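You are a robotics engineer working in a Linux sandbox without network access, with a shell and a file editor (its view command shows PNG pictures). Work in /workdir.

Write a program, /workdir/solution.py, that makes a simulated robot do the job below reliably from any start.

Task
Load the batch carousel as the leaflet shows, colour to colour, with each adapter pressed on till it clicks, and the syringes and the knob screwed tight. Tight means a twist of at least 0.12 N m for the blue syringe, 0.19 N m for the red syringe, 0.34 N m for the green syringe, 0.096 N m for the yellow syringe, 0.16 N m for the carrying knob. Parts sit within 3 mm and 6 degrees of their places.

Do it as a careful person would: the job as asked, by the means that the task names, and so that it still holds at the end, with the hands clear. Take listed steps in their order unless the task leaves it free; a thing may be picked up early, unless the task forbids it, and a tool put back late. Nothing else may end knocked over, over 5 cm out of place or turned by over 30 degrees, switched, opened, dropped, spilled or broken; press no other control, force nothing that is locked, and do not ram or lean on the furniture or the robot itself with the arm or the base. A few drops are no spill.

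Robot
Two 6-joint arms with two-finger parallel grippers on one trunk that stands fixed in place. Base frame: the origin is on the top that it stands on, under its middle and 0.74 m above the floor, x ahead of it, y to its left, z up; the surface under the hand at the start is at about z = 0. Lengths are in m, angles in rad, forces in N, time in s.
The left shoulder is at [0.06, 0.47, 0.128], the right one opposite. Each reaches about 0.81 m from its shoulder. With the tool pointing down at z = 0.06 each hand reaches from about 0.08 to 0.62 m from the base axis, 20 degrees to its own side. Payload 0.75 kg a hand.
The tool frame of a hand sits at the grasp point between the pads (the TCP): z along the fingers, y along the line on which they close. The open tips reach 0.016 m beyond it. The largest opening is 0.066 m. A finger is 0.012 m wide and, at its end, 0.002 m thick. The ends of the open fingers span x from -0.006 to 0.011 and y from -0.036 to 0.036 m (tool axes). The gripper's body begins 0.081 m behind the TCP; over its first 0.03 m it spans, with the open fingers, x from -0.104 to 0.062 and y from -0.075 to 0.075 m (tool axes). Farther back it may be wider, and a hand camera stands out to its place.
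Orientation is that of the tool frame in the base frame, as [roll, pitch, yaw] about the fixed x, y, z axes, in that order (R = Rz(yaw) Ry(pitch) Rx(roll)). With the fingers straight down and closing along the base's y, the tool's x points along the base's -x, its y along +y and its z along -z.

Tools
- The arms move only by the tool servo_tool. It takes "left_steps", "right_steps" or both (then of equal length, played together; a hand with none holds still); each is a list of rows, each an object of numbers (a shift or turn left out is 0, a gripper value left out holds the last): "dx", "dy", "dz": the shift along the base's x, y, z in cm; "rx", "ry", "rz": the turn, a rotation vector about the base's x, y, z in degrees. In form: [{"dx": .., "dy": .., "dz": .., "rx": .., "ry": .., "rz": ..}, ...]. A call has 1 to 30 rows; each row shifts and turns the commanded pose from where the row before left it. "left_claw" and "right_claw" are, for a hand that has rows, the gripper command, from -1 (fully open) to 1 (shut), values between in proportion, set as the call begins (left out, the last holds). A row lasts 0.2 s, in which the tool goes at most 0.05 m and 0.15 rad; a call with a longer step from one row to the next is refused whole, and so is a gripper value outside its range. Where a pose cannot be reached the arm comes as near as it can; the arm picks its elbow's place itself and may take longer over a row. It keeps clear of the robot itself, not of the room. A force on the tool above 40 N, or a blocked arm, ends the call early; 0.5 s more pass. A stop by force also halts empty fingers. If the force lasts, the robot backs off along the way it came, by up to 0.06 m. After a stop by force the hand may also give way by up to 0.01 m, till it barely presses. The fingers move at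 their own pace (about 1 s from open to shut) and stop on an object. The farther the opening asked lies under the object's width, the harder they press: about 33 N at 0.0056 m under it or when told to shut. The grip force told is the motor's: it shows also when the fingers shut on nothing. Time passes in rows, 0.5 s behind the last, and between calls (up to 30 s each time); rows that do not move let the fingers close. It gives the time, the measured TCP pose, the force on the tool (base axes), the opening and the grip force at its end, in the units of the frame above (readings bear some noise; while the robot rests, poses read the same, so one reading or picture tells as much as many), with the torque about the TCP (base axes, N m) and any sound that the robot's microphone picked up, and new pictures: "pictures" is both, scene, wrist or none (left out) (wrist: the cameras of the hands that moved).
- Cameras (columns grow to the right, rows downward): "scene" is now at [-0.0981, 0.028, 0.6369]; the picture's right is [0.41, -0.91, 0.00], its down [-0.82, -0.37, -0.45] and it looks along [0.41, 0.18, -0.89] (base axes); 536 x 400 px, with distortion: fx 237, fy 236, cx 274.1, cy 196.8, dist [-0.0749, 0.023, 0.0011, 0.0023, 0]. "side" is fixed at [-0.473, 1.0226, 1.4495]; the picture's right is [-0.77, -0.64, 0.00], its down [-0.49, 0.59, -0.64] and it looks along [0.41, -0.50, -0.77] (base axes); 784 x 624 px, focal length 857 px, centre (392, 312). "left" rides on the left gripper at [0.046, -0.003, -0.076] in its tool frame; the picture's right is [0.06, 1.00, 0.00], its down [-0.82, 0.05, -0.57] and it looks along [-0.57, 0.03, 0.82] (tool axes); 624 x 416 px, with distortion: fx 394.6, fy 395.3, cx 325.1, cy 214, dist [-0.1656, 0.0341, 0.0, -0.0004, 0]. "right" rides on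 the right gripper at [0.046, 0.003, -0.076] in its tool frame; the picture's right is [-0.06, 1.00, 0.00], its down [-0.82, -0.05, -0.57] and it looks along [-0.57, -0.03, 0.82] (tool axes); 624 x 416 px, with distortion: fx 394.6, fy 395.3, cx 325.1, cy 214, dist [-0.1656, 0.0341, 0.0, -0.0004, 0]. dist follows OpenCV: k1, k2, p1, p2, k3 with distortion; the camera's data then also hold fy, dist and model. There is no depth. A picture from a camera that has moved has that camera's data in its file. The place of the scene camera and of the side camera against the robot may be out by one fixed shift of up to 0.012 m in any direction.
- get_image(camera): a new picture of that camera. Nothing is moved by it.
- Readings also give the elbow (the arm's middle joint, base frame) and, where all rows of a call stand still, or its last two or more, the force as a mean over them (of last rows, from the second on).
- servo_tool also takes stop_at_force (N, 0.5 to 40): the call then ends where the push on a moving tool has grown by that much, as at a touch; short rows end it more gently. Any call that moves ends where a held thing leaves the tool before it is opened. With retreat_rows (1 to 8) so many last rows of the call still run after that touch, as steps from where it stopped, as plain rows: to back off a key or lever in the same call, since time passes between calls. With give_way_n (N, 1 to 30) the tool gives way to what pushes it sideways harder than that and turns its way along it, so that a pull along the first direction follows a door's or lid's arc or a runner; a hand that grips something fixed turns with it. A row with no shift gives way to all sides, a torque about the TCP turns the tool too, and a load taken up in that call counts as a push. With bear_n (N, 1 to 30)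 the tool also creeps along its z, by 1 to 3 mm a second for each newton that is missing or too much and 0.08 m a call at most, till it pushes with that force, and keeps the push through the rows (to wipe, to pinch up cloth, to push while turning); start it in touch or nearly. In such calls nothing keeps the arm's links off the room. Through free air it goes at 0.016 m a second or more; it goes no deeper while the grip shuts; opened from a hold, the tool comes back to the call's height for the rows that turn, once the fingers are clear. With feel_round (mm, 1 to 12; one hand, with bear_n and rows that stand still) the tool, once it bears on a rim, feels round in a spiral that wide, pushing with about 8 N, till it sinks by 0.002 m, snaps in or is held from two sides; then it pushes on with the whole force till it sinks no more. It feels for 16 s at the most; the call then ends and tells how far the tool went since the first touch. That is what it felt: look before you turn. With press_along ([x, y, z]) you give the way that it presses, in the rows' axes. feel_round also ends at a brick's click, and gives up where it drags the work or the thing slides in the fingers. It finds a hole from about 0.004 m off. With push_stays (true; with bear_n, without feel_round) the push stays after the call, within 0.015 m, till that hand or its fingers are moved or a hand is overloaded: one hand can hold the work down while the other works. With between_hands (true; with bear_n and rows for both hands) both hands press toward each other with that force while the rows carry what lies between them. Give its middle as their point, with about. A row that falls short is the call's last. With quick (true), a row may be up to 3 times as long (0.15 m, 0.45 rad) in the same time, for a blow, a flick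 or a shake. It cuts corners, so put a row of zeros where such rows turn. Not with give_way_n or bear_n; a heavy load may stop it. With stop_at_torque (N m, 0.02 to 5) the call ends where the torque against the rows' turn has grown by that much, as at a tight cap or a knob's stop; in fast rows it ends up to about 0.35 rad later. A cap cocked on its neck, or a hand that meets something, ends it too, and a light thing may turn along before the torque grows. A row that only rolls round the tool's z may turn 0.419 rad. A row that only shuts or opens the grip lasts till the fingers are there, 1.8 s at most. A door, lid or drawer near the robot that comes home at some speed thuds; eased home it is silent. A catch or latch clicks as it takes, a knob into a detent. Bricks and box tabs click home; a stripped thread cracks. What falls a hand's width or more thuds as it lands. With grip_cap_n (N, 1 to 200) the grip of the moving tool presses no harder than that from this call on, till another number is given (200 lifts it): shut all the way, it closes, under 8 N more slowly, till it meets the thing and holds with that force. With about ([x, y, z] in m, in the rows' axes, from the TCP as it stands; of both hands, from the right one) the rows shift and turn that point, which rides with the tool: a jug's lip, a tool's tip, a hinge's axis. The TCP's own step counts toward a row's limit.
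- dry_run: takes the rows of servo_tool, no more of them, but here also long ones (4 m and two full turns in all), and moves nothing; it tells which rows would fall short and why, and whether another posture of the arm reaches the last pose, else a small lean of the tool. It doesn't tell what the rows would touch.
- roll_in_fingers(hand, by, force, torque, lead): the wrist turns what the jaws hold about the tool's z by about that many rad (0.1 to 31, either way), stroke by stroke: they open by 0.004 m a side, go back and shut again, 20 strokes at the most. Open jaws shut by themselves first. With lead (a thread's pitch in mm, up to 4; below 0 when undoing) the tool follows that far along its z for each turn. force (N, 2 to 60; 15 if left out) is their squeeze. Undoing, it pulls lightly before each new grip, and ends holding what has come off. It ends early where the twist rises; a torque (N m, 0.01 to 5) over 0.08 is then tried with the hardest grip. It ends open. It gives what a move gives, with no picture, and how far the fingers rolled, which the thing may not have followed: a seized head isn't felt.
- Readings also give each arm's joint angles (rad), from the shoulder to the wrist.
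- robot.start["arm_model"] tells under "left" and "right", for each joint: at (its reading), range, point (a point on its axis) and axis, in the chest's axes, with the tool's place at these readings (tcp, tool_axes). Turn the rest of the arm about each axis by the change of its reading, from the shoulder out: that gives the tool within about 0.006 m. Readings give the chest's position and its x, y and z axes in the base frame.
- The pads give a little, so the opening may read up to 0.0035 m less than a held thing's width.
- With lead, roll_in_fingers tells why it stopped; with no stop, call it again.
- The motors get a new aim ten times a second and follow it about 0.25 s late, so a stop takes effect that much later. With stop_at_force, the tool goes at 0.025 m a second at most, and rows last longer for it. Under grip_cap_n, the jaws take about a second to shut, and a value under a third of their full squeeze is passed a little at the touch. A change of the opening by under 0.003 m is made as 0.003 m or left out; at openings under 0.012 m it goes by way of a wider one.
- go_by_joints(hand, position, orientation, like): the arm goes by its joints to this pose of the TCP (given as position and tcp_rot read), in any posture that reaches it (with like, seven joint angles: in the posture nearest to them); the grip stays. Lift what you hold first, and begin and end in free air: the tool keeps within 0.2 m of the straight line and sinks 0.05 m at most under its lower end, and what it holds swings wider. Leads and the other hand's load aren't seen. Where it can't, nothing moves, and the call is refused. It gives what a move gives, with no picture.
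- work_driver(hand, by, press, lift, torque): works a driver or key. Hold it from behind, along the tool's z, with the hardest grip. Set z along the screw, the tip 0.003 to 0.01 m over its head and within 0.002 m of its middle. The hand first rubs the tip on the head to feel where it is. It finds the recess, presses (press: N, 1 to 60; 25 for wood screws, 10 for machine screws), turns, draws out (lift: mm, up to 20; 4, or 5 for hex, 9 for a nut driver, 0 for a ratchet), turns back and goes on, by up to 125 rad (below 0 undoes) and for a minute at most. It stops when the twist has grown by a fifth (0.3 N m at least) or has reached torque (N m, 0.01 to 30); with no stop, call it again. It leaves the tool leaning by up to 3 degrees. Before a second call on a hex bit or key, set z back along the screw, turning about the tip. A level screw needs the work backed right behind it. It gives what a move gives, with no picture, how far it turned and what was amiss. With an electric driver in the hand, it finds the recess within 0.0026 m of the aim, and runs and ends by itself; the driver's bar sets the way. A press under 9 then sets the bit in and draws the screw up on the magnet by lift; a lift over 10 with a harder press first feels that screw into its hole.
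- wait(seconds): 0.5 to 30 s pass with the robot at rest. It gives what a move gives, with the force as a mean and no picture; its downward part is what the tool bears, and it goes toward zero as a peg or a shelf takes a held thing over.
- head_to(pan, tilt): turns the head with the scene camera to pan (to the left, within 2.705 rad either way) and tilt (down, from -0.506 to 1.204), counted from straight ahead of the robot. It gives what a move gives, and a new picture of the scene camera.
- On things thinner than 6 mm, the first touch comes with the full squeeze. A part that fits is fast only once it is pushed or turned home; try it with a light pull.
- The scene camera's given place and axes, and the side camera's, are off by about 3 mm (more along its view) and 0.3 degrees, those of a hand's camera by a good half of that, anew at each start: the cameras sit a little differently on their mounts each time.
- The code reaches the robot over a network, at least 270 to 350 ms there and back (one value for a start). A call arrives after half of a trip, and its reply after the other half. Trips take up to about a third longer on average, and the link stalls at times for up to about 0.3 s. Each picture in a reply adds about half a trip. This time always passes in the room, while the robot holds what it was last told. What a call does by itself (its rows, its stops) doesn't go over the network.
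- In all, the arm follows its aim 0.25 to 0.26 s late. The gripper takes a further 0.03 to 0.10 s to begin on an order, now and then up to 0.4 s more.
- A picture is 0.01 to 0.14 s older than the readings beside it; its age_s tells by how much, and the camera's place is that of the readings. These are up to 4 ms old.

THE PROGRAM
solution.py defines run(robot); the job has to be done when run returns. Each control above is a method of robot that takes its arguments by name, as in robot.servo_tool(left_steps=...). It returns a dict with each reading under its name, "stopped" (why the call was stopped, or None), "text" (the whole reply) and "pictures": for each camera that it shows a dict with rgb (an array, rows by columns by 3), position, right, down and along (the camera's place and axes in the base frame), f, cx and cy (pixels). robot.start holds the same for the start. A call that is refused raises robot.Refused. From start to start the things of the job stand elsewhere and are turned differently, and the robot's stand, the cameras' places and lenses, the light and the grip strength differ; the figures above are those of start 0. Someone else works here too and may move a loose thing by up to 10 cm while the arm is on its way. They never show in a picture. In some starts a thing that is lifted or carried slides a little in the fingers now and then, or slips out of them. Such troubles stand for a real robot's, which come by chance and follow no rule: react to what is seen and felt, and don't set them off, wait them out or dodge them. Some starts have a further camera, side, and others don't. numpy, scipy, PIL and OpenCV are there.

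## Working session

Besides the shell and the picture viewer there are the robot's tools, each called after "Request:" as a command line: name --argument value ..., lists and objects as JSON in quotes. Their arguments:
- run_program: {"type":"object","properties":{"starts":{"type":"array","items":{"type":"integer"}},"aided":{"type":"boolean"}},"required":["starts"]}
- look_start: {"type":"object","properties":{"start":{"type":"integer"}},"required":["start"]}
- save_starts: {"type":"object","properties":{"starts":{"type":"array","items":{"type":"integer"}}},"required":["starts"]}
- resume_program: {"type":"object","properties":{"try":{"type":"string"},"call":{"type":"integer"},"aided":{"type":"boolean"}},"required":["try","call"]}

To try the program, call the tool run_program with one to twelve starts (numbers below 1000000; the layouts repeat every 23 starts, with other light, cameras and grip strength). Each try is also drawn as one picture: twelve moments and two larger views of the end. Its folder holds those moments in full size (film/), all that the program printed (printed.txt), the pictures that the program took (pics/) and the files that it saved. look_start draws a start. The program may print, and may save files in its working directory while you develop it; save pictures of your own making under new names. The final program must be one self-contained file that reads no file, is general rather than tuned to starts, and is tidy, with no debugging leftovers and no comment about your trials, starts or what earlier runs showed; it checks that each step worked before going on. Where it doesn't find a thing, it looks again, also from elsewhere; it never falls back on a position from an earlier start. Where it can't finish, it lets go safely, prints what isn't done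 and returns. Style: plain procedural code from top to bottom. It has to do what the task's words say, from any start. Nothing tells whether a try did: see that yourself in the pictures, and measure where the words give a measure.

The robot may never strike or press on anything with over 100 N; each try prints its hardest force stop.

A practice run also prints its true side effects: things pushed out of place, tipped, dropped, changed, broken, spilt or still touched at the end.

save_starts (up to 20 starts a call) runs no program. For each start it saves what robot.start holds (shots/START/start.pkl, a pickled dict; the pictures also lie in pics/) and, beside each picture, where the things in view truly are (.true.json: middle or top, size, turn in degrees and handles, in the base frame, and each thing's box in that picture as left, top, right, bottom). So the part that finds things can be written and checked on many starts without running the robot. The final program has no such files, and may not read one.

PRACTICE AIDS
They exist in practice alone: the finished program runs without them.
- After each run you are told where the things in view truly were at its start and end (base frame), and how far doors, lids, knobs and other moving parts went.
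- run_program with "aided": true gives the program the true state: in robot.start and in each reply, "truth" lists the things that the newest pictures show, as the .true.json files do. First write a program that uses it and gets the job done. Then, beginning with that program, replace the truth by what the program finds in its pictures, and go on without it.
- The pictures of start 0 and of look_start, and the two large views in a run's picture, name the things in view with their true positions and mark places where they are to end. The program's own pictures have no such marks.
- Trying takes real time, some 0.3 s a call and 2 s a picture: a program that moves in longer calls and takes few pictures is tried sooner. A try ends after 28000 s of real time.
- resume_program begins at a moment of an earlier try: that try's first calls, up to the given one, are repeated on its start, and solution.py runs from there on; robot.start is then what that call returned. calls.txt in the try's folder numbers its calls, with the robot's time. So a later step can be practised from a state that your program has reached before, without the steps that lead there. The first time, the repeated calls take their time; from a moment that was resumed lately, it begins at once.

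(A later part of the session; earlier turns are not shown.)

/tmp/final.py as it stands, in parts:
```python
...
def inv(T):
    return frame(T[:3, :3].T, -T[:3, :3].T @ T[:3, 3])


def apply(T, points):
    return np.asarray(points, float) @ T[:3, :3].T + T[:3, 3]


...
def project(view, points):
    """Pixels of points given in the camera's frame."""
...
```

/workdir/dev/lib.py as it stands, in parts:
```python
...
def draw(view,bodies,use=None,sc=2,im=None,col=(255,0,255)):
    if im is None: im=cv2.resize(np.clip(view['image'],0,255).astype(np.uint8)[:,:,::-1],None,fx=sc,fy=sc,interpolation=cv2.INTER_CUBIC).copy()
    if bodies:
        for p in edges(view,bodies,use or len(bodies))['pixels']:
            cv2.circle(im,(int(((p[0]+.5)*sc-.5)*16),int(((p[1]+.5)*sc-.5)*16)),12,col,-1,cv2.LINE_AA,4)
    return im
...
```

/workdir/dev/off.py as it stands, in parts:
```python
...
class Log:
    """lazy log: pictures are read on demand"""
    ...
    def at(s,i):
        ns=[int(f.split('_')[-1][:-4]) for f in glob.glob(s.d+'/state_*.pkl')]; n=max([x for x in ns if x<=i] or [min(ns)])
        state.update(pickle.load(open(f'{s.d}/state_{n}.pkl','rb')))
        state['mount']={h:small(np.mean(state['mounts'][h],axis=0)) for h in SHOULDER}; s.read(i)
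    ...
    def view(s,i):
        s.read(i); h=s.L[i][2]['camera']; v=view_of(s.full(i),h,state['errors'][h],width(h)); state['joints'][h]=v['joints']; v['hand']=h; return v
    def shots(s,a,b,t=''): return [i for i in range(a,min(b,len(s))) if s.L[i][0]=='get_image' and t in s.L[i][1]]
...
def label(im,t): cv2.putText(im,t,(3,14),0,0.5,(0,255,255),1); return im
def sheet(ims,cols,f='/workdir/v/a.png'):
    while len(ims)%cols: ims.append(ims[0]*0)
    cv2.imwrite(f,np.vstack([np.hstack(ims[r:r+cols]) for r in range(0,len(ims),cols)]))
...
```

View /workdir/v/a.png

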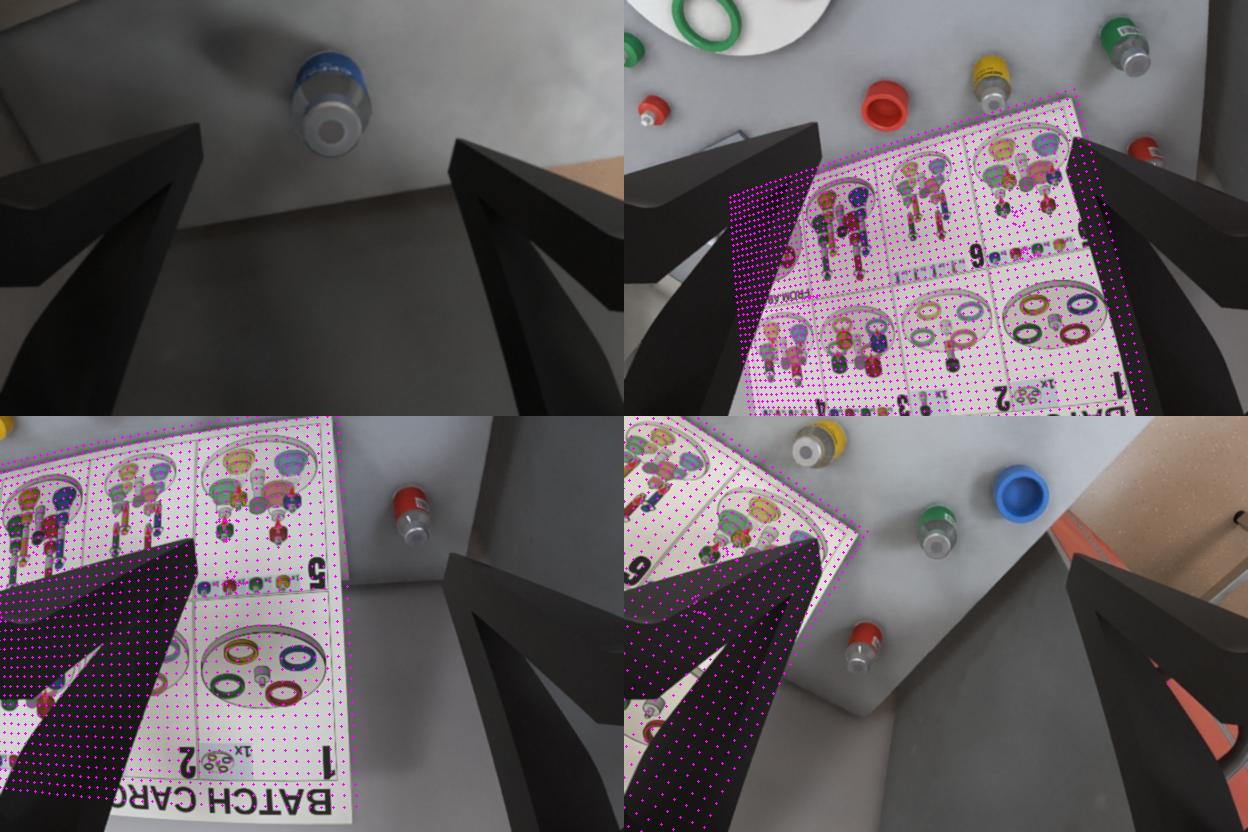

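```bash
cd /workdir/dev; cat > v12.py <<'E'
from off import *
ims=[]
for s in (71,73,75,78,79,82,84,86,89,90,91,80):
    L=Log(f'037_start{s}'); L.at(70); i=L.shots(15,66,'survey')[7]; v=L.view(i); im=draw(v,[],sc=1); im=np.clip(im*1.0,0,255).astype(np.uint8); C=inv(v['pose'])
    for y,c in ((0.5,(0,255,0)),(0.55,(255,0,255)),(0.6,(0,255,255))): cv2.polylines(im,[project(v,apply(C,[(x,y,0) for x in np.arange(0.25,0.8,0.02)])).astype(np.int32)],False,c,1)
    for x in (0.3,0.4,0.5,0.6,0.7): cv2.polylines(im,[project(v,apply(C,[(x,y,0) for y in np.arange(0.45,0.63,0.02)])).astype(np.int32)],False,(255,255,0),1)
    ims.append(label(im[:,170:].copy(),str(s)))
sheet(ims,4)
E
python3 v12.py
```

```text
(no output)
```

View /workdir/v/a.png

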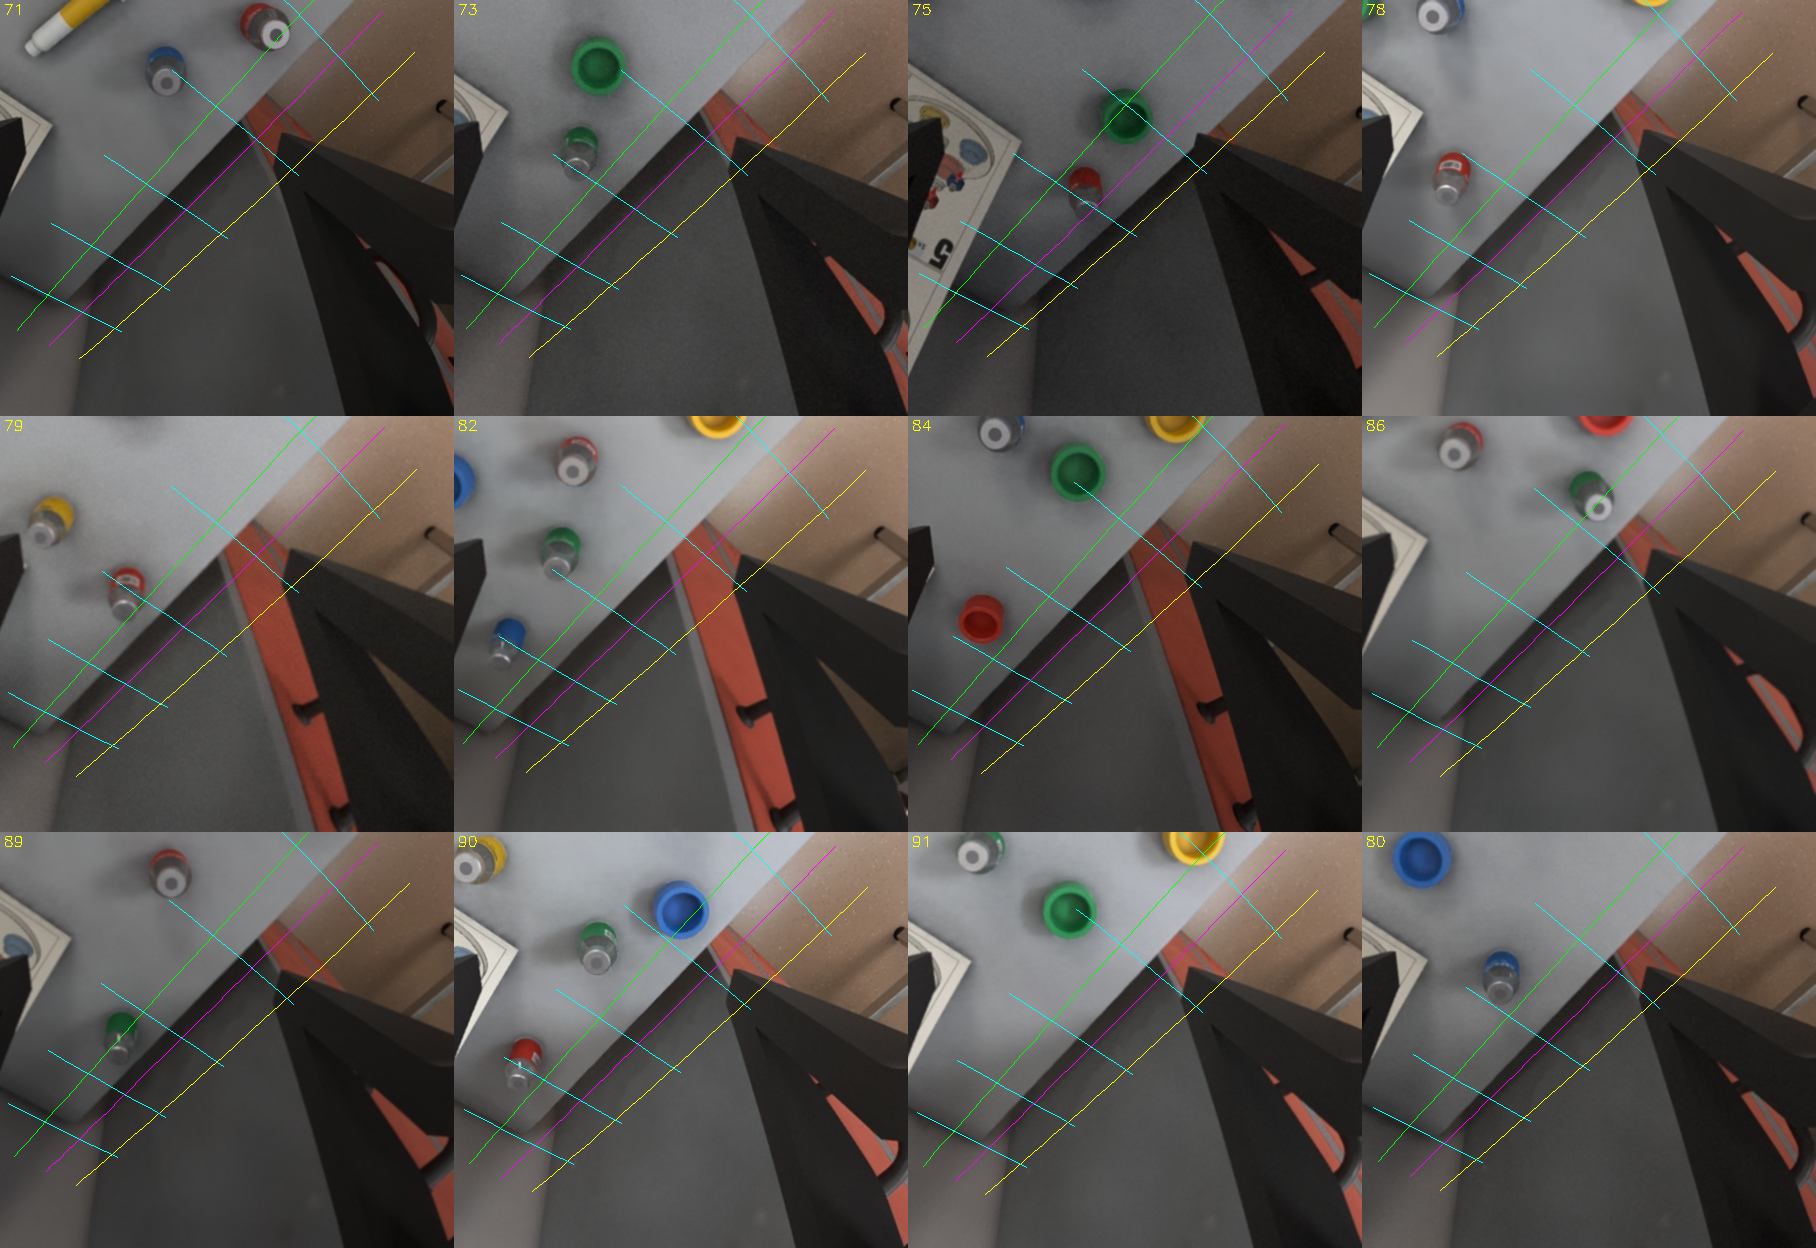

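```bash
cd /workdir/runs; for s in 71 73 75 78 79 82 84 86 89 90 91 80; do echo "$s: $(awk '/^knob/{f=1} /cup [0-9]/{f=0} f' 037_start$s/dbg.txt | grep -E "entered|slid" | sed -E 's/   entered \[([^]]*)\] \[[^]]*\] (.*)/[\1]\2/' | tr -s ' ' | tr '\n' ' ' | cut -c1-260)"; done; echo; awk '/^knob/{f=1} /cup [0-9]/{f=0} f' 037_start82/dbg.txt | grep -E "carousel|stroke|bottomed|twists|lowered" | cut -c1-110; echo; awk '/^yellow syringe/{f=1} /^(red|green|blue) syringe/{f=0} f' 037_start71/dbg.txt | grep -vE "errs|carousel|detour" | cut -c1-100 | head -48
```

```text
71: [-0.2 -1.4 12.7](0, 0) [-0.7 -2.6 12.6](1.5, 0) the knob has slid in the fingers [0. 1. 6.5](0, 0) 
73: [-0.1 0.4 6.5](0, 0) 
75: [-0.1 0.4 6.4](0, 0) 
78: [-0.3 1.2 8.6](0, 0) 
79: [ 0. 1.3 10.2](0, 0) 
82: [0.3 0.8 7.8](0, 0) 
84: [-0.1 -0.4 9.1](0, 0) 
86: [ 1. 0.4 11.3](0, 0) 
89: [0.7 0.7 8. ](0, 0) 
90: [-0.7 1.2 8.4](0, 0) 
91: the knob has slid in the fingers [ 3.5 1.9 15.9](0, 0) [ 1.1 -0.2 13. ](1.5, 0) [-0.7 2.3 11.5](-1.5, 0) 
80: [-0.4 -0. 8.9](0, 0) 

   carousel [-0.  -0.2  0. ] [0.86] 484
   lowered [0.4 0.1 6.3] 0.2 [0.7, -0.3, 1.4]  100
   carousel [ 0.1  0.1 -0. ] [0.89] 617
   stroke [-5.0, 4.2, 1.6] 0.0279
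   carousel [-0.1 -0.6 -0.4] [0.9] 612
   stroke [0.0, 0.2, 1.4] 0.0279
   carousel [-0.1 -2.4 -1.8] [0.92] 621
   stroke [0.3, 0.2, 2.9] 0.0282
   carousel [-0.3 -0.9 -0.6] [0.94] 632
   stroke [0.7, -2.6, 6.0] 0.0282
   carousel [ 0.2 -1.8 -1.2] [0.94] 634
   stroke [-2.6, 1.5, 3.5] 0.0282
   carousel [ 0.  -1.7 -1.2] [0.95] 626
   stroke [-0.2, 1.3, 2.4] 0.0286
   carousel [-0.5 -0.5 -0.3] [0.96] 640
   stroke [-2.5, 2.1, 4.9] 0.0286
   bottomed 6 -4.0 182
   twists [0.0, 0.05, 0.23, 0.17, 0.17, 0.26, 0.31, 0.25, 0.32] 0.0282 0.0306  206
   carousel [ 0.1 -3.8 -2.6] [0.96] 599

yellow syringe 604 1428
   see yellow syringe [ 0.5 -0.8  2. ] 10.8 90.0 0.82 245
   pick left cost 1.77 slant 15.0 open 31 607
   see yellow syringe [-0.3  0.2 -0.3] 10.5 90.0 0.81 320
   held [ 0.1  0.3 -0.3  0.   0.2  0.2] 0.59 0.59 306 width 0.0152 618
   set down [250. -12.   9.] 90.0 0.6
   see yellow syringe [-14.1  -1.3   3.6] 13.1 87.0 0.75 266
   pick right cost 0.64 slant 15.0 open 31 629
   see yellow syringe [1.2 0.4 1.9] 14.9 86.0 0.8 330
   held [ 0.  -1.6  0.4  0.  -0.2  0.3] 0.65 0.65 322 width 0.0152 639
   meet [225. -80. 237.] [75. 58.] 0.26 639
   held [-0.  -0.  -0.1  0.  -0.1  0. ] 0.67 0.68 234 width 0.0152 643
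   air [-0.3  1.9 -3.3  0.  -0.1  0. ] 0.59 149
   air [-0.1  0.1  0.6 -0.1 -0.2 -0. ] 0.58 214
   held [-3.2  3.7 -1.1 -0.2 -5.4 -0. ] 0.05 0.24 160 width 0.0152 655
   held [-1.1  4.1 -3.1 -0.1 -5.6 -0. ] 0.11 0.34 119 width 0.0152 657
   host [ 0.5 -0.9 -0.8] 1.0 44
   entered [-0.5  0.   1.5] [1.8, -1.1, -0.2] (0, 0)
   lowered [ 0.9 -1.6  1.2] 0.6 [4.4, -4.7, 8.8] snap 661
   threaded [ 1.4 -1.4  4.1] [-4.6, 6.2, 2.2] 663
   lifted 0.04 0.96
the yellow syringe's thread did not catch
yellow syringe 669 1596
   held [ 1.5  0.6 -9.2  0.1 -2.5  0. ] 0.07 0.34 113 width 0.0148 670
   held [-1.3  3.6 -3.1 -0.1 -6.  -0. ] 0.1 0.33 126 width 0.0148 673
   host [-0.5  0.6  0.5] 1.0 50
   entered [ 0.6 -0.5  1.3] [3.0, -2.1, 2.5] (0, 0)
   lowered [ 1.2 -1.   1.4] 0.9 [3.4, -3.3, 9.0] snap 676
   threaded [ 1.9 -0.6  3.5] [-3.2, 3.3, 5.4] 678
   lifted 0.01 0.93
the yellow syringe's thread did not catch
yellow syringe 682 1636
   held [ 1.9  0.5 -9.2  0.1 -2.4  0. ] 0.11 0.36 110 width 0.0148 683
   held [-1.7  3.7 -3.4 -0.1 -5.7 -0. ] 0.08 0.33 123 width 0.0148 686
   host [-0.1  0.3  0.3] 1.0 50
   entered [-0.8  0.5  2.9] [-1.7, 1.7, 0.1] (0, 0)
   lowered [ 0.4 -0.5  1.2] 0.5 [0.5, 1.1, 1.9] snap 695
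   threaded [ 1.4 -1.1  4. ] [-4.4, 6.3, 0.7] 697
   lifted 0.02 0.97
the yellow syringe's thread did not catch
yellow syringe 702 1696
   set down [129. -11.   8.] 0.0 0.42
   see yellow syringe [7.1 9.1 0. ] 72.0 0.0 0.0 133
   found yellow syringe [150.  28.  10.] 90.0 0.66
   see yellow syringe [-0.7 -0.8 -0.9] 9.0 89.0 0.8 258
   pick right cost 0.2 slant 1.0 open 31 720
   see yellow syringe [-0.7 -0.5  1.3] 10.2 90.0 0.8 331
   held [-0.4 -1.4  0.1  0.  -0.2 -0.2] 0.73 0.73 324 width 0.0156 729
```

```bash
cd /workdir/runs; awk '/^knob/{f=1} /cup [0-9]/{f=0} f' 037_start91/dbg.txt | grep -vE "errs|carousel|detour|stroke" | cut -c1-90 | head -32; echo; awk '/^knob/{f=1} /cup [0-9]/{f=0} f' 037_start78/dbg.txt | grep -vE "errs|carousel|detour|stroke" | cut -c1-90 | head -20; echo; awk '/^red syringe/{f=1} /^(yellow|green|blue) syringe/{f=0} f' 037_start91/dbg.txt | grep -vE "errs|carousel|detour" | cut -c1-90 | head -14; cd ../dev; cat > v13.py <<'E'
from off import *
ims=[]
for s,a,b in ((71,638,658),(91,100,120),(91,965,981),(78,95,102)):
    L=Log(f'037_start{s}'); L.at(a)
    for i in L.shots(a,b)[-4:]:
        v=L.view(i); ims.append(label(draw(v,[],sc=0.75),f'{s} {i} {v["hand"]} {L[i][1]}'))
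    while len(ims)%4: ims.append(ims[0]*0)
sheet(ims,4)
E
python3 v13.py
```

```text
knob 67 194
   see knob [ 0.5 -2.7 -1.4] 13.3 83.0 0.96 204
   pick left cost 1.55 slant 7.0 open 35 69
   see knob [ 0.4 -0.2  0.3] 13.6 84.0 0.88 288
   held [-0.6 -1.2  0.3  0.   0.2 -0.7] 0.67 0.76 217 width 0.0182 79
   set down [216. -34.   9.] 84.0 0.24
   see knob [ 1.5 -3.  -1.4] 13.3 85.0 0.89 235
   pick right cost 0.2 slant 5.0 open 35 90
   see knob [ 0.2 -0.6  0.5] 13.8 84.0 0.86 296
   held [-0.1  0.1 -0.4  0.  -0.1  0. ] 0.66 0.71 214 width 0.0179 99
   meet [276.   4. 220.] [84. 52.] 0.24 99
   held [-0.5 -0.7  0.1 -0.   1.1 -0.3] 0.74 0.8 220 width 0.0179 103
   air [ 1.1  0.2  1.6 -0.  -1.  -0. ] 0.76 112
   air [ 0.4  0.2 -0.5  0.3 -0.3  0. ] 0.79 160
   held [ 0.4  0.1 -0.  -0.1 -0.  -0. ] 0.93 0.93 134 width 0.0277 117
   held [ 0.3  0.3  0.4  0.3 -5.   0. ] 0.68 0.88 91 width 0.0277 119
the knob has slid in the fingers
knob 120 312
   held [ 0.5  0.4 -0.1  0.2 -0.   0. ] 0.88 0.85 99 width 0.0277 121
   meet [224. -18. 237.] [83. 42.] 0.26 121
   held [-0.4  0.8  0.1  0.1  0.9  0. ] 0.91 0.89 117 width 0.0277 125
   air [-3.3  0.9  2.  -0.   0.8  0.6] 0.72 228
   air [ 0.1  0.1 -1.  -0.   0.5 -0.1] 0.73 286
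   held [-0.3 -0.6 -1.2  0.   0.3 -0. ] 0.71 0.73 213 width 0.0179 136
   meet [321. -37. 229.] [80. 57.] 0.26 136
   held [-0.2 -0.8  0.4  0.   0.1  0. ] 0.75 0.76 213 width 0.0179 140
   air [-0.5  0.9  1.7  0.1  0.5  0. ] 0.81 118
   air [ 0.6  0.2 -0.4  0.4 -1.6 -0. ] 0.72 154
   held [-0.4  0.4 -0.1 -0.1  0.3  0. ] 0.87 0.87 136 width 0.0277 153
   held [ 0.4 -0.3  0.2  0.2 -0.3 -0. ] 0.86 0.87 116 width 0.0277 155
   entered [ 3.5  1.9 15.9] [-2.2, 1.6, 12.4] (0, 0)
   held [ 0.6  0.4  3.3 -0.9 -1.6 -0. ] 0.76 0.9 109 width 0.0281 161

knob 67 178
   see knob [ 0.9 -1.9  0.1] 14.5 84.0 0.83 241
   pick right cost 0.18 slant 6.0 open 35 69
   see knob [-0.  -0.4  0.6] 15.2 83.0 0.79 294
   held [-0.3  0.2 -1.4  0.   0.8 -0. ] 0.81 0.83 243 width 0.0189 78
   meet [276.   4. 220.] [84. 52.] 0.25 78
   held [-0.8 -0.1  0.8 -0.   0.  -0. ] 0.75 0.75 236 width 0.0189 81
   air [ 1.7  0.8  2.7  0.1 -0.4 -0. ] 0.82 114
   air [ 0.2  0.5 -0.6  2.8  0.4 -0. ] 0.68 160
   held [  2.3   0.7  -1.8   0.1 -12.7   0. ] 0.64 0.93 96 width 0.029 95
   meet [208. -60. 231.] [57. 51.] 0.26 95
   held [-0.7  0.3 -0.3  0.1 -0.   0. ] 0.94 0.91 96 width 0.029 99
   air [ 3.1  1.8 -8.8 -0.  -0.2  1.3] 0.33 251
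the right hand does not see the knob in the left hand
knob 102 253
   held [-0.7  0.5 -0.3  0.1 -0.   0. ] 0.94 0.9 95 width 0.0287 103
   meet [316. -30. 239.] [71. 57.] 0.26 103
   held [-0.8 -0.4 -0.2 -0.   0.  -0. ] 0.84 0.83 87 width 0.0287 107
   air [ 0.4  0.8  1.9 -0.   0.1 -2.8] 0.36 231
   air [-0.3 -1.7 -1.   0.  -0.2 -1.6] 0.37 290

red syringe 888 2045
   see red syringe [-0.2 -3.3  6.7] 16.5 83.0 0.84 260
   pick right cost 0.21 slant 7.0 open 31 891
   see red syringe [ 0.1 -0.8  1.4] 17.9 83.0 0.83 326
   held [ 0.9 -1.4 -0.2 -0.  -0.2 -1.1] 0.67 0.68 309 width 0.0156 900
   meet [263. -24. 227.] [145.  45.] 0.28 900
   held [-0.8 -0.6  1.2  0.   0.8  0.5] 0.62 0.59 307 width 0.0152 903
   air [ 2.5  1.8 -0.9  0.7 -0.2 -0. ] 0.56 155
   air [-0.1  0.1  0.2 -0.3 -0.2  0. ] 0.53 218
   held [-2.3 -1.   0.4  0.6  2.9 -0. ] 0.62 0.69 171 width 0.0156 916
   held [ 0.   0.6  0.5  0.2  0.  -0. ] 0.79 0.8 142 width 0.0156 919
   host [ 1.  -0.5 -0.4] 0.97 62
   entered [2.  1.1 5.4] [1.0, -0.6, 2.4] (0, 0)
   lowered [1.5 1.  4.8] 0.7 [1.2, -1.6, 7.8] snap 923
```

View /workdir/v/a.png

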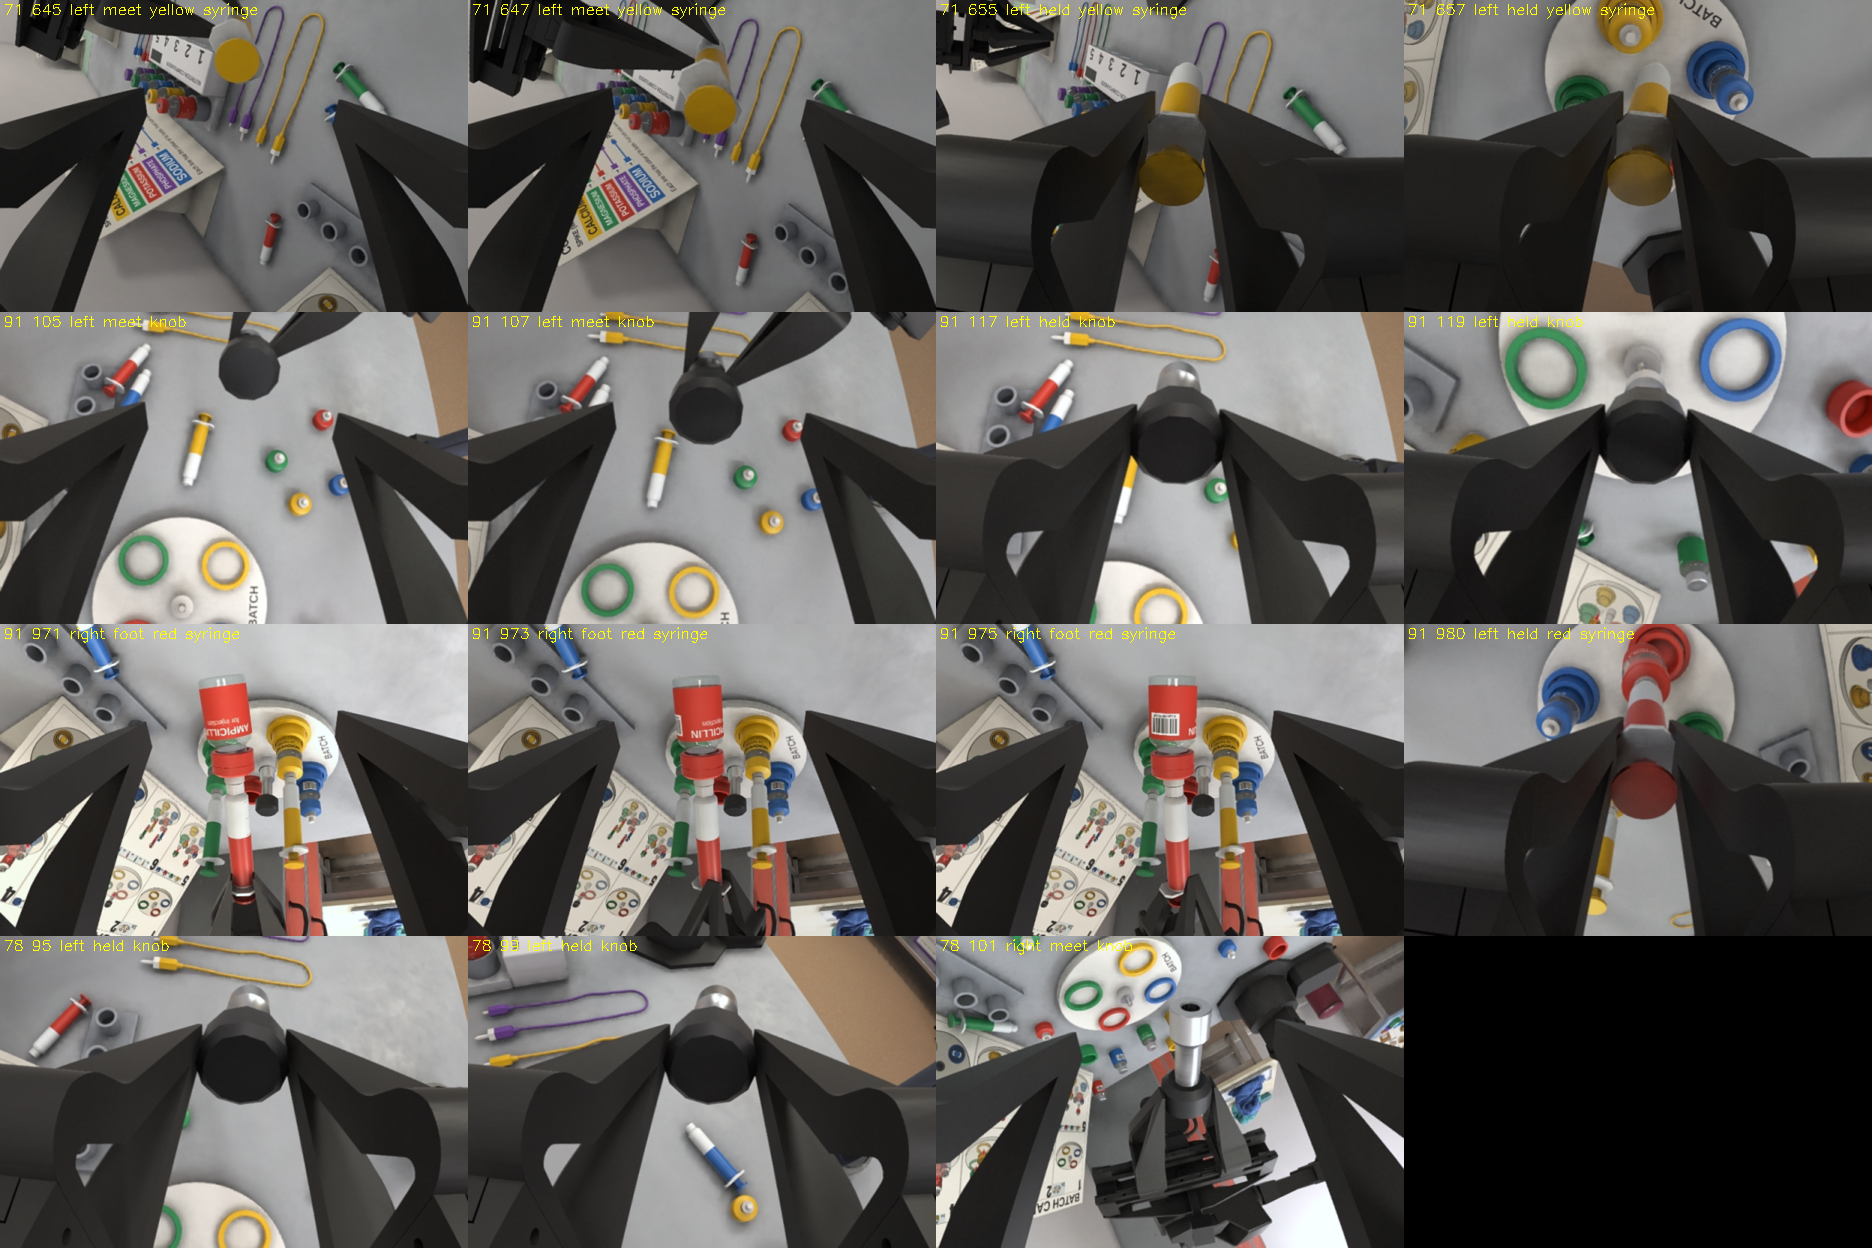

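```bash
cd /workdir; wc -l src/*; cat src/p6_plan*.py
```

```text
  119 src/p1_base.py
   91 src/p2_models.py
  230 src/p3_vision.py
  222 src/p4_arm.py
  163 src/p5_find.py
  188 src/p6_plan.py
  208 src/p7_survey.py
  326 src/p8_moves.py
  469 src/p9_job.py
 2016 total
# ---------------------------------------------------------------- what is where

def seat_of(part):
    """A part's pose when it is in place."""
    place = ring_place(part["colour"])[:2] if part["colour"] else (0, 0)
    return state["carousel"] @ frame(None, [*place, SEAT[part["kind"]]])


def pose_of(part):
    """Where a part is believed to be, or None."""
    if part["hand"]:
        return tool(part["hand"]) @ inv(part["grip"])
    return seat_of(part) if part["seated"] else part["pose"]


def load_of(hand):
    return next((part for part in state["parts"] if part["hand"] == hand), None)


def other(hand):
    return "right" if hand == "left" else "left"


def known_parts(without):
    return [part for part in state["parts"] + state["sockets"]
            if pose_of(part) is not None and not any(part is skipped for skipped in without)]


def known_bodies(*without):
    """The carousel and the parts, as they may hide each other in a picture."""
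    return placed(state["carousel"], CAROUSEL) + [
        body for part in known_parts(without) for body in placed(pose_of(part), bodies_of(part["kind"], part["colour"]))]


# ---------------------------------------------------------------- keeping clear

ROBOT_POINTS = points_on(
    [(solid((48, 0, BLACK), (48, 70, BLACK), (30, 80, BLACK), (30, 500, BLACK)), frame(rot_y(-0.15)))]
    + [(solid((118, 0, BLACK), (107, 45, BLACK), (77, 85, BLACK), (50, 105, BLACK), (50, 160, BLACK)),
        frame(None, point * [1, 1, 0])) for point in SHOULDER.values()])
FARTHEST = np.array([0.7, 0.65])
NOWHERE = np.array([[0, 0, 9.0, 0]])


@cache
def hand_spheres(millimetres):
    """Spheres (x, y, z, radius) that fill a gripper opened so far, in its tool frame."""
    spheres = [(x, y, -0.1, 0.023) for x in (-0.015, 0.015) for y in np.linspace(-0.056, 0.056, 5)]
    spheres += [(-0.078, 0, -0.107, 0.034), (-0.045, 0, -0.12, 0.03), (0.047, 0, -0.09, 0.021),
                (0, 0, -0.135, 0.042), (0, 0, -0.17, 0.042)]
    back = 0.001
    while back < 0.08:
        radius = 0.001 + 0.25 * back
        breadth = min(0.006 + 0.36 * back, 0.026) - radius
        spheres += [(x * breadth, side * (millimetres / 2000 + 0.04 * back + radius), 0.016 - back, radius)
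                    for x in (-1, 0, 1) for side in (-1, 1)]
        back += 0.002 + radius
    return np.array(spheres)


def hand_shape(opening, part=None):
    """The spheres of a gripper and of the part that it holds."""
    spheres = hand_spheres(round(opening * 1000))
    if part is None:
        return spheres
    points = apply(inv(part["grip"]), skin_of(part["kind"])[::9])
    return np.vstack([spheres, np.column_stack([points, np.full(len(points), 0.002)])])


def all_round(shape):
    """The spheres of a hand, with those that its body sweeps through as the wrist rolls."""
    body = shape[shape[:, 3] > 0.02]
    body = body[length(body[:, :2]) + body[:, 3] > 0.07]
    return np.vstack([shape] + [np.column_stack([body[:, :3] @ rot_z(a), body[:, 3]]) for a in angles(45)])


def arm_spheres(hand, q, shape):
    """The spheres of a hand and its forearm in the room."""
    errors = state["errors"][hand]
    T, points, _ = chain(hand, q + errors[:6])
    centres = np.vstack([apply(T, shape[:, :3]), np.linspace(points[2], points[3], 6)]) + errors[6:9]
    return np.column_stack([centres, np.r_[shape[:, 3], [0.04] * 6]])


def surroundings(*without):
    """A search tree of points on all that stands about."""
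    points = [ROBOT_POINTS, state["upright"], points_on(placed(state["carousel"], CAROUSEL))]
    points += [apply(pose_of(part), skin_of(part["kind"])) for part in known_parts(without) if not part["hand"]]
    return cKDTree(np.vstack(points), balanced_tree=False)


def clearance(hand, way, shape, room, floor, other_arm=None):
    """For each set of joint angles, the least gap to the room, the other arm and the floor, which counts threefold."""
    if other_arm is None:
        other_arm = arm_spheres(other(hand), joints(other(hand)), hand_shape(width(other(hand)), load_of(other(hand))))
    spheres = np.vstack([arm_spheres(hand, q, shape) for q in way])
    centres = spheres[:, :3]
    gaps = np.min([room.query(centres, distance_upper_bound=0.07)[0], (FARTHEST - centres[:, :2]).min(1),
                   (cdist(centres, other_arm[:, :3]) - other_arm[:, 3]).min(1)], axis=0) - spheres[:, 3]
    return np.minimum(gaps, 3 * (centres[:, 2] - spheres[:, 3] - floor)).reshape(len(way), -1).min(1)


def by_cost(options, surcharge, limit):
    """Gives (cost, ...) options in the order of their cost with its surcharge, which takes longer to work out."""
    heap = sorted((option[0], True, i) for i, option in enumerate(options))
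    while heap and heap[0][0] < limit:
        cost, bare, i = heappop(heap)
        if bare:
            heappush(heap, (cost + surcharge(*options[i][1:]), False, i))
        else:
            state["dbg"] = cost  #DBG
            yield options[i][1:]


def cheapest(options, surcharge, limit):
    return next(by_cost(options, surcharge, limit), None)


def reaches(hand, poses):
    """Whether an arm takes some poses with a little to spare. Close to the robot's own body, only the arm can tell."""
    place = poses[0][:3, 3]
    inward = min(([SHOULDER[hand], np.zeros(3)] - place) * [1, 1, 0], key=length)
    if length(inward) > 0.23:
        return True
    step_aside(other(hand))
    goals = [joints_for(hand, moved(T, 0.008 * unit(inward))) for T in poses]
    aims = [forward(hand, q) for q in [*np.linspace(aimed(hand), goals[0], 6), *goals[1:]]]
    text = ask("dry_run", **{hand + "_steps": [as_row(row_between(a, b)) for a, b in zip(aims, aims[1:])]})["text"]
    return not any(f" {row} (row" in text for row in range(5, len(aims)))


def strain(way):
    """A cost for joint angles near their limits; endless beyond them."""
    margin = np.minimum(np.array(way) - JOINT_LOW, JOINT_HIGH - np.array(way)).min(0)
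    if margin.min() < 0 or np.ptp(way, axis=0).max() > 1.5:
        return np.inf
    return np.exp(-margin / 0.2) @ [0.5, 0.5, 0.8, 0.5, 0.3, 0.2] + 0.02 * abs(way[0][5])


def hardship(hand, poses, shape, room, floor, wanted, other_arm=None):
    """A cost for taking tool poses: for strained joints, and for gaps narrower than wanted."""
    way = [joints_for(hand, T) for T in poses]
    cost = strain(way)
    if cost == np.inf:
        return cost
    return cost + 1.5 * max(1 - clearance(hand, way, shape, room, floor, other_arm).min() / wanted, 0) ** 2


def detours(hand, start, goal):
    """Lists of stops from start to goal: the direct one, and many by way of random higher places."""
    random = np.random.default_rng(1)
    yield [start, goal]
    for _, shares in product(range(60), ((0.5,), (0,), (1,), (0, 1), (0, 0.5, 1))):
        size, stops = random.uniform(0.02, 0.16), [start]
        for share in shares:
            q = start + share * (goal - start)
            shift = size * random.normal([0, 0, 0.7], 0.4)
            stop = np.r_[backward(hand, moved(forward(hand, q), shift))[:5], q[5]]
            stops.append(np.clip(stop, JOINT_LOW, JOINT_HIGH))
        yield stops + [goal]


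def travel(hand, goal):
    """Moves an arm and its load to joint angles by a way that keeps clear of everything."""
    ends, room, shape = np.array([joints(hand), goal]), surroundings(), hand_shape(width(hand), load_of(hand))
    end_gaps = clearance(hand, ends, shape, room, 0.012)
    weights = np.array([1, 1, 1, 0.5, 0.5, 0.1])

    def risk(stops):
        way = np.vstack([joint_line(a, b) for a, b in zip(stops, stops[1:])])
        needed = np.minimum((end_gaps - 0.004 + 0.05 * cdist(way * weights, ends * weights)).min(1), 0.025)
        return 200 * max((needed - clearance(hand, way, shape, room, 0.012)).max(), 0)

    direct = length((ends[1] - ends[0]) * weights)
    routes = [(length(np.diff(stops, axis=0) * weights).sum() - direct + 0.1 * (len(stops) - 2), stops)
              for stops in detours(hand, *ends)]
    route = cheapest(routes, risk, 4)
    if route is None:
        raise Trouble(f"no clear way for the {hand} arm")
    if len(route[0]) > 2: print("   detour", hand, len(route[0]), round(state["dbg"], 2), (end_gaps * 1000).round())  #DBG
    for stop in route[0][1:]:
        follow(hand, joint_line(joints(hand), stop))


def travel_to(hand, T):
    travel(hand, joints_for(hand, T))
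```

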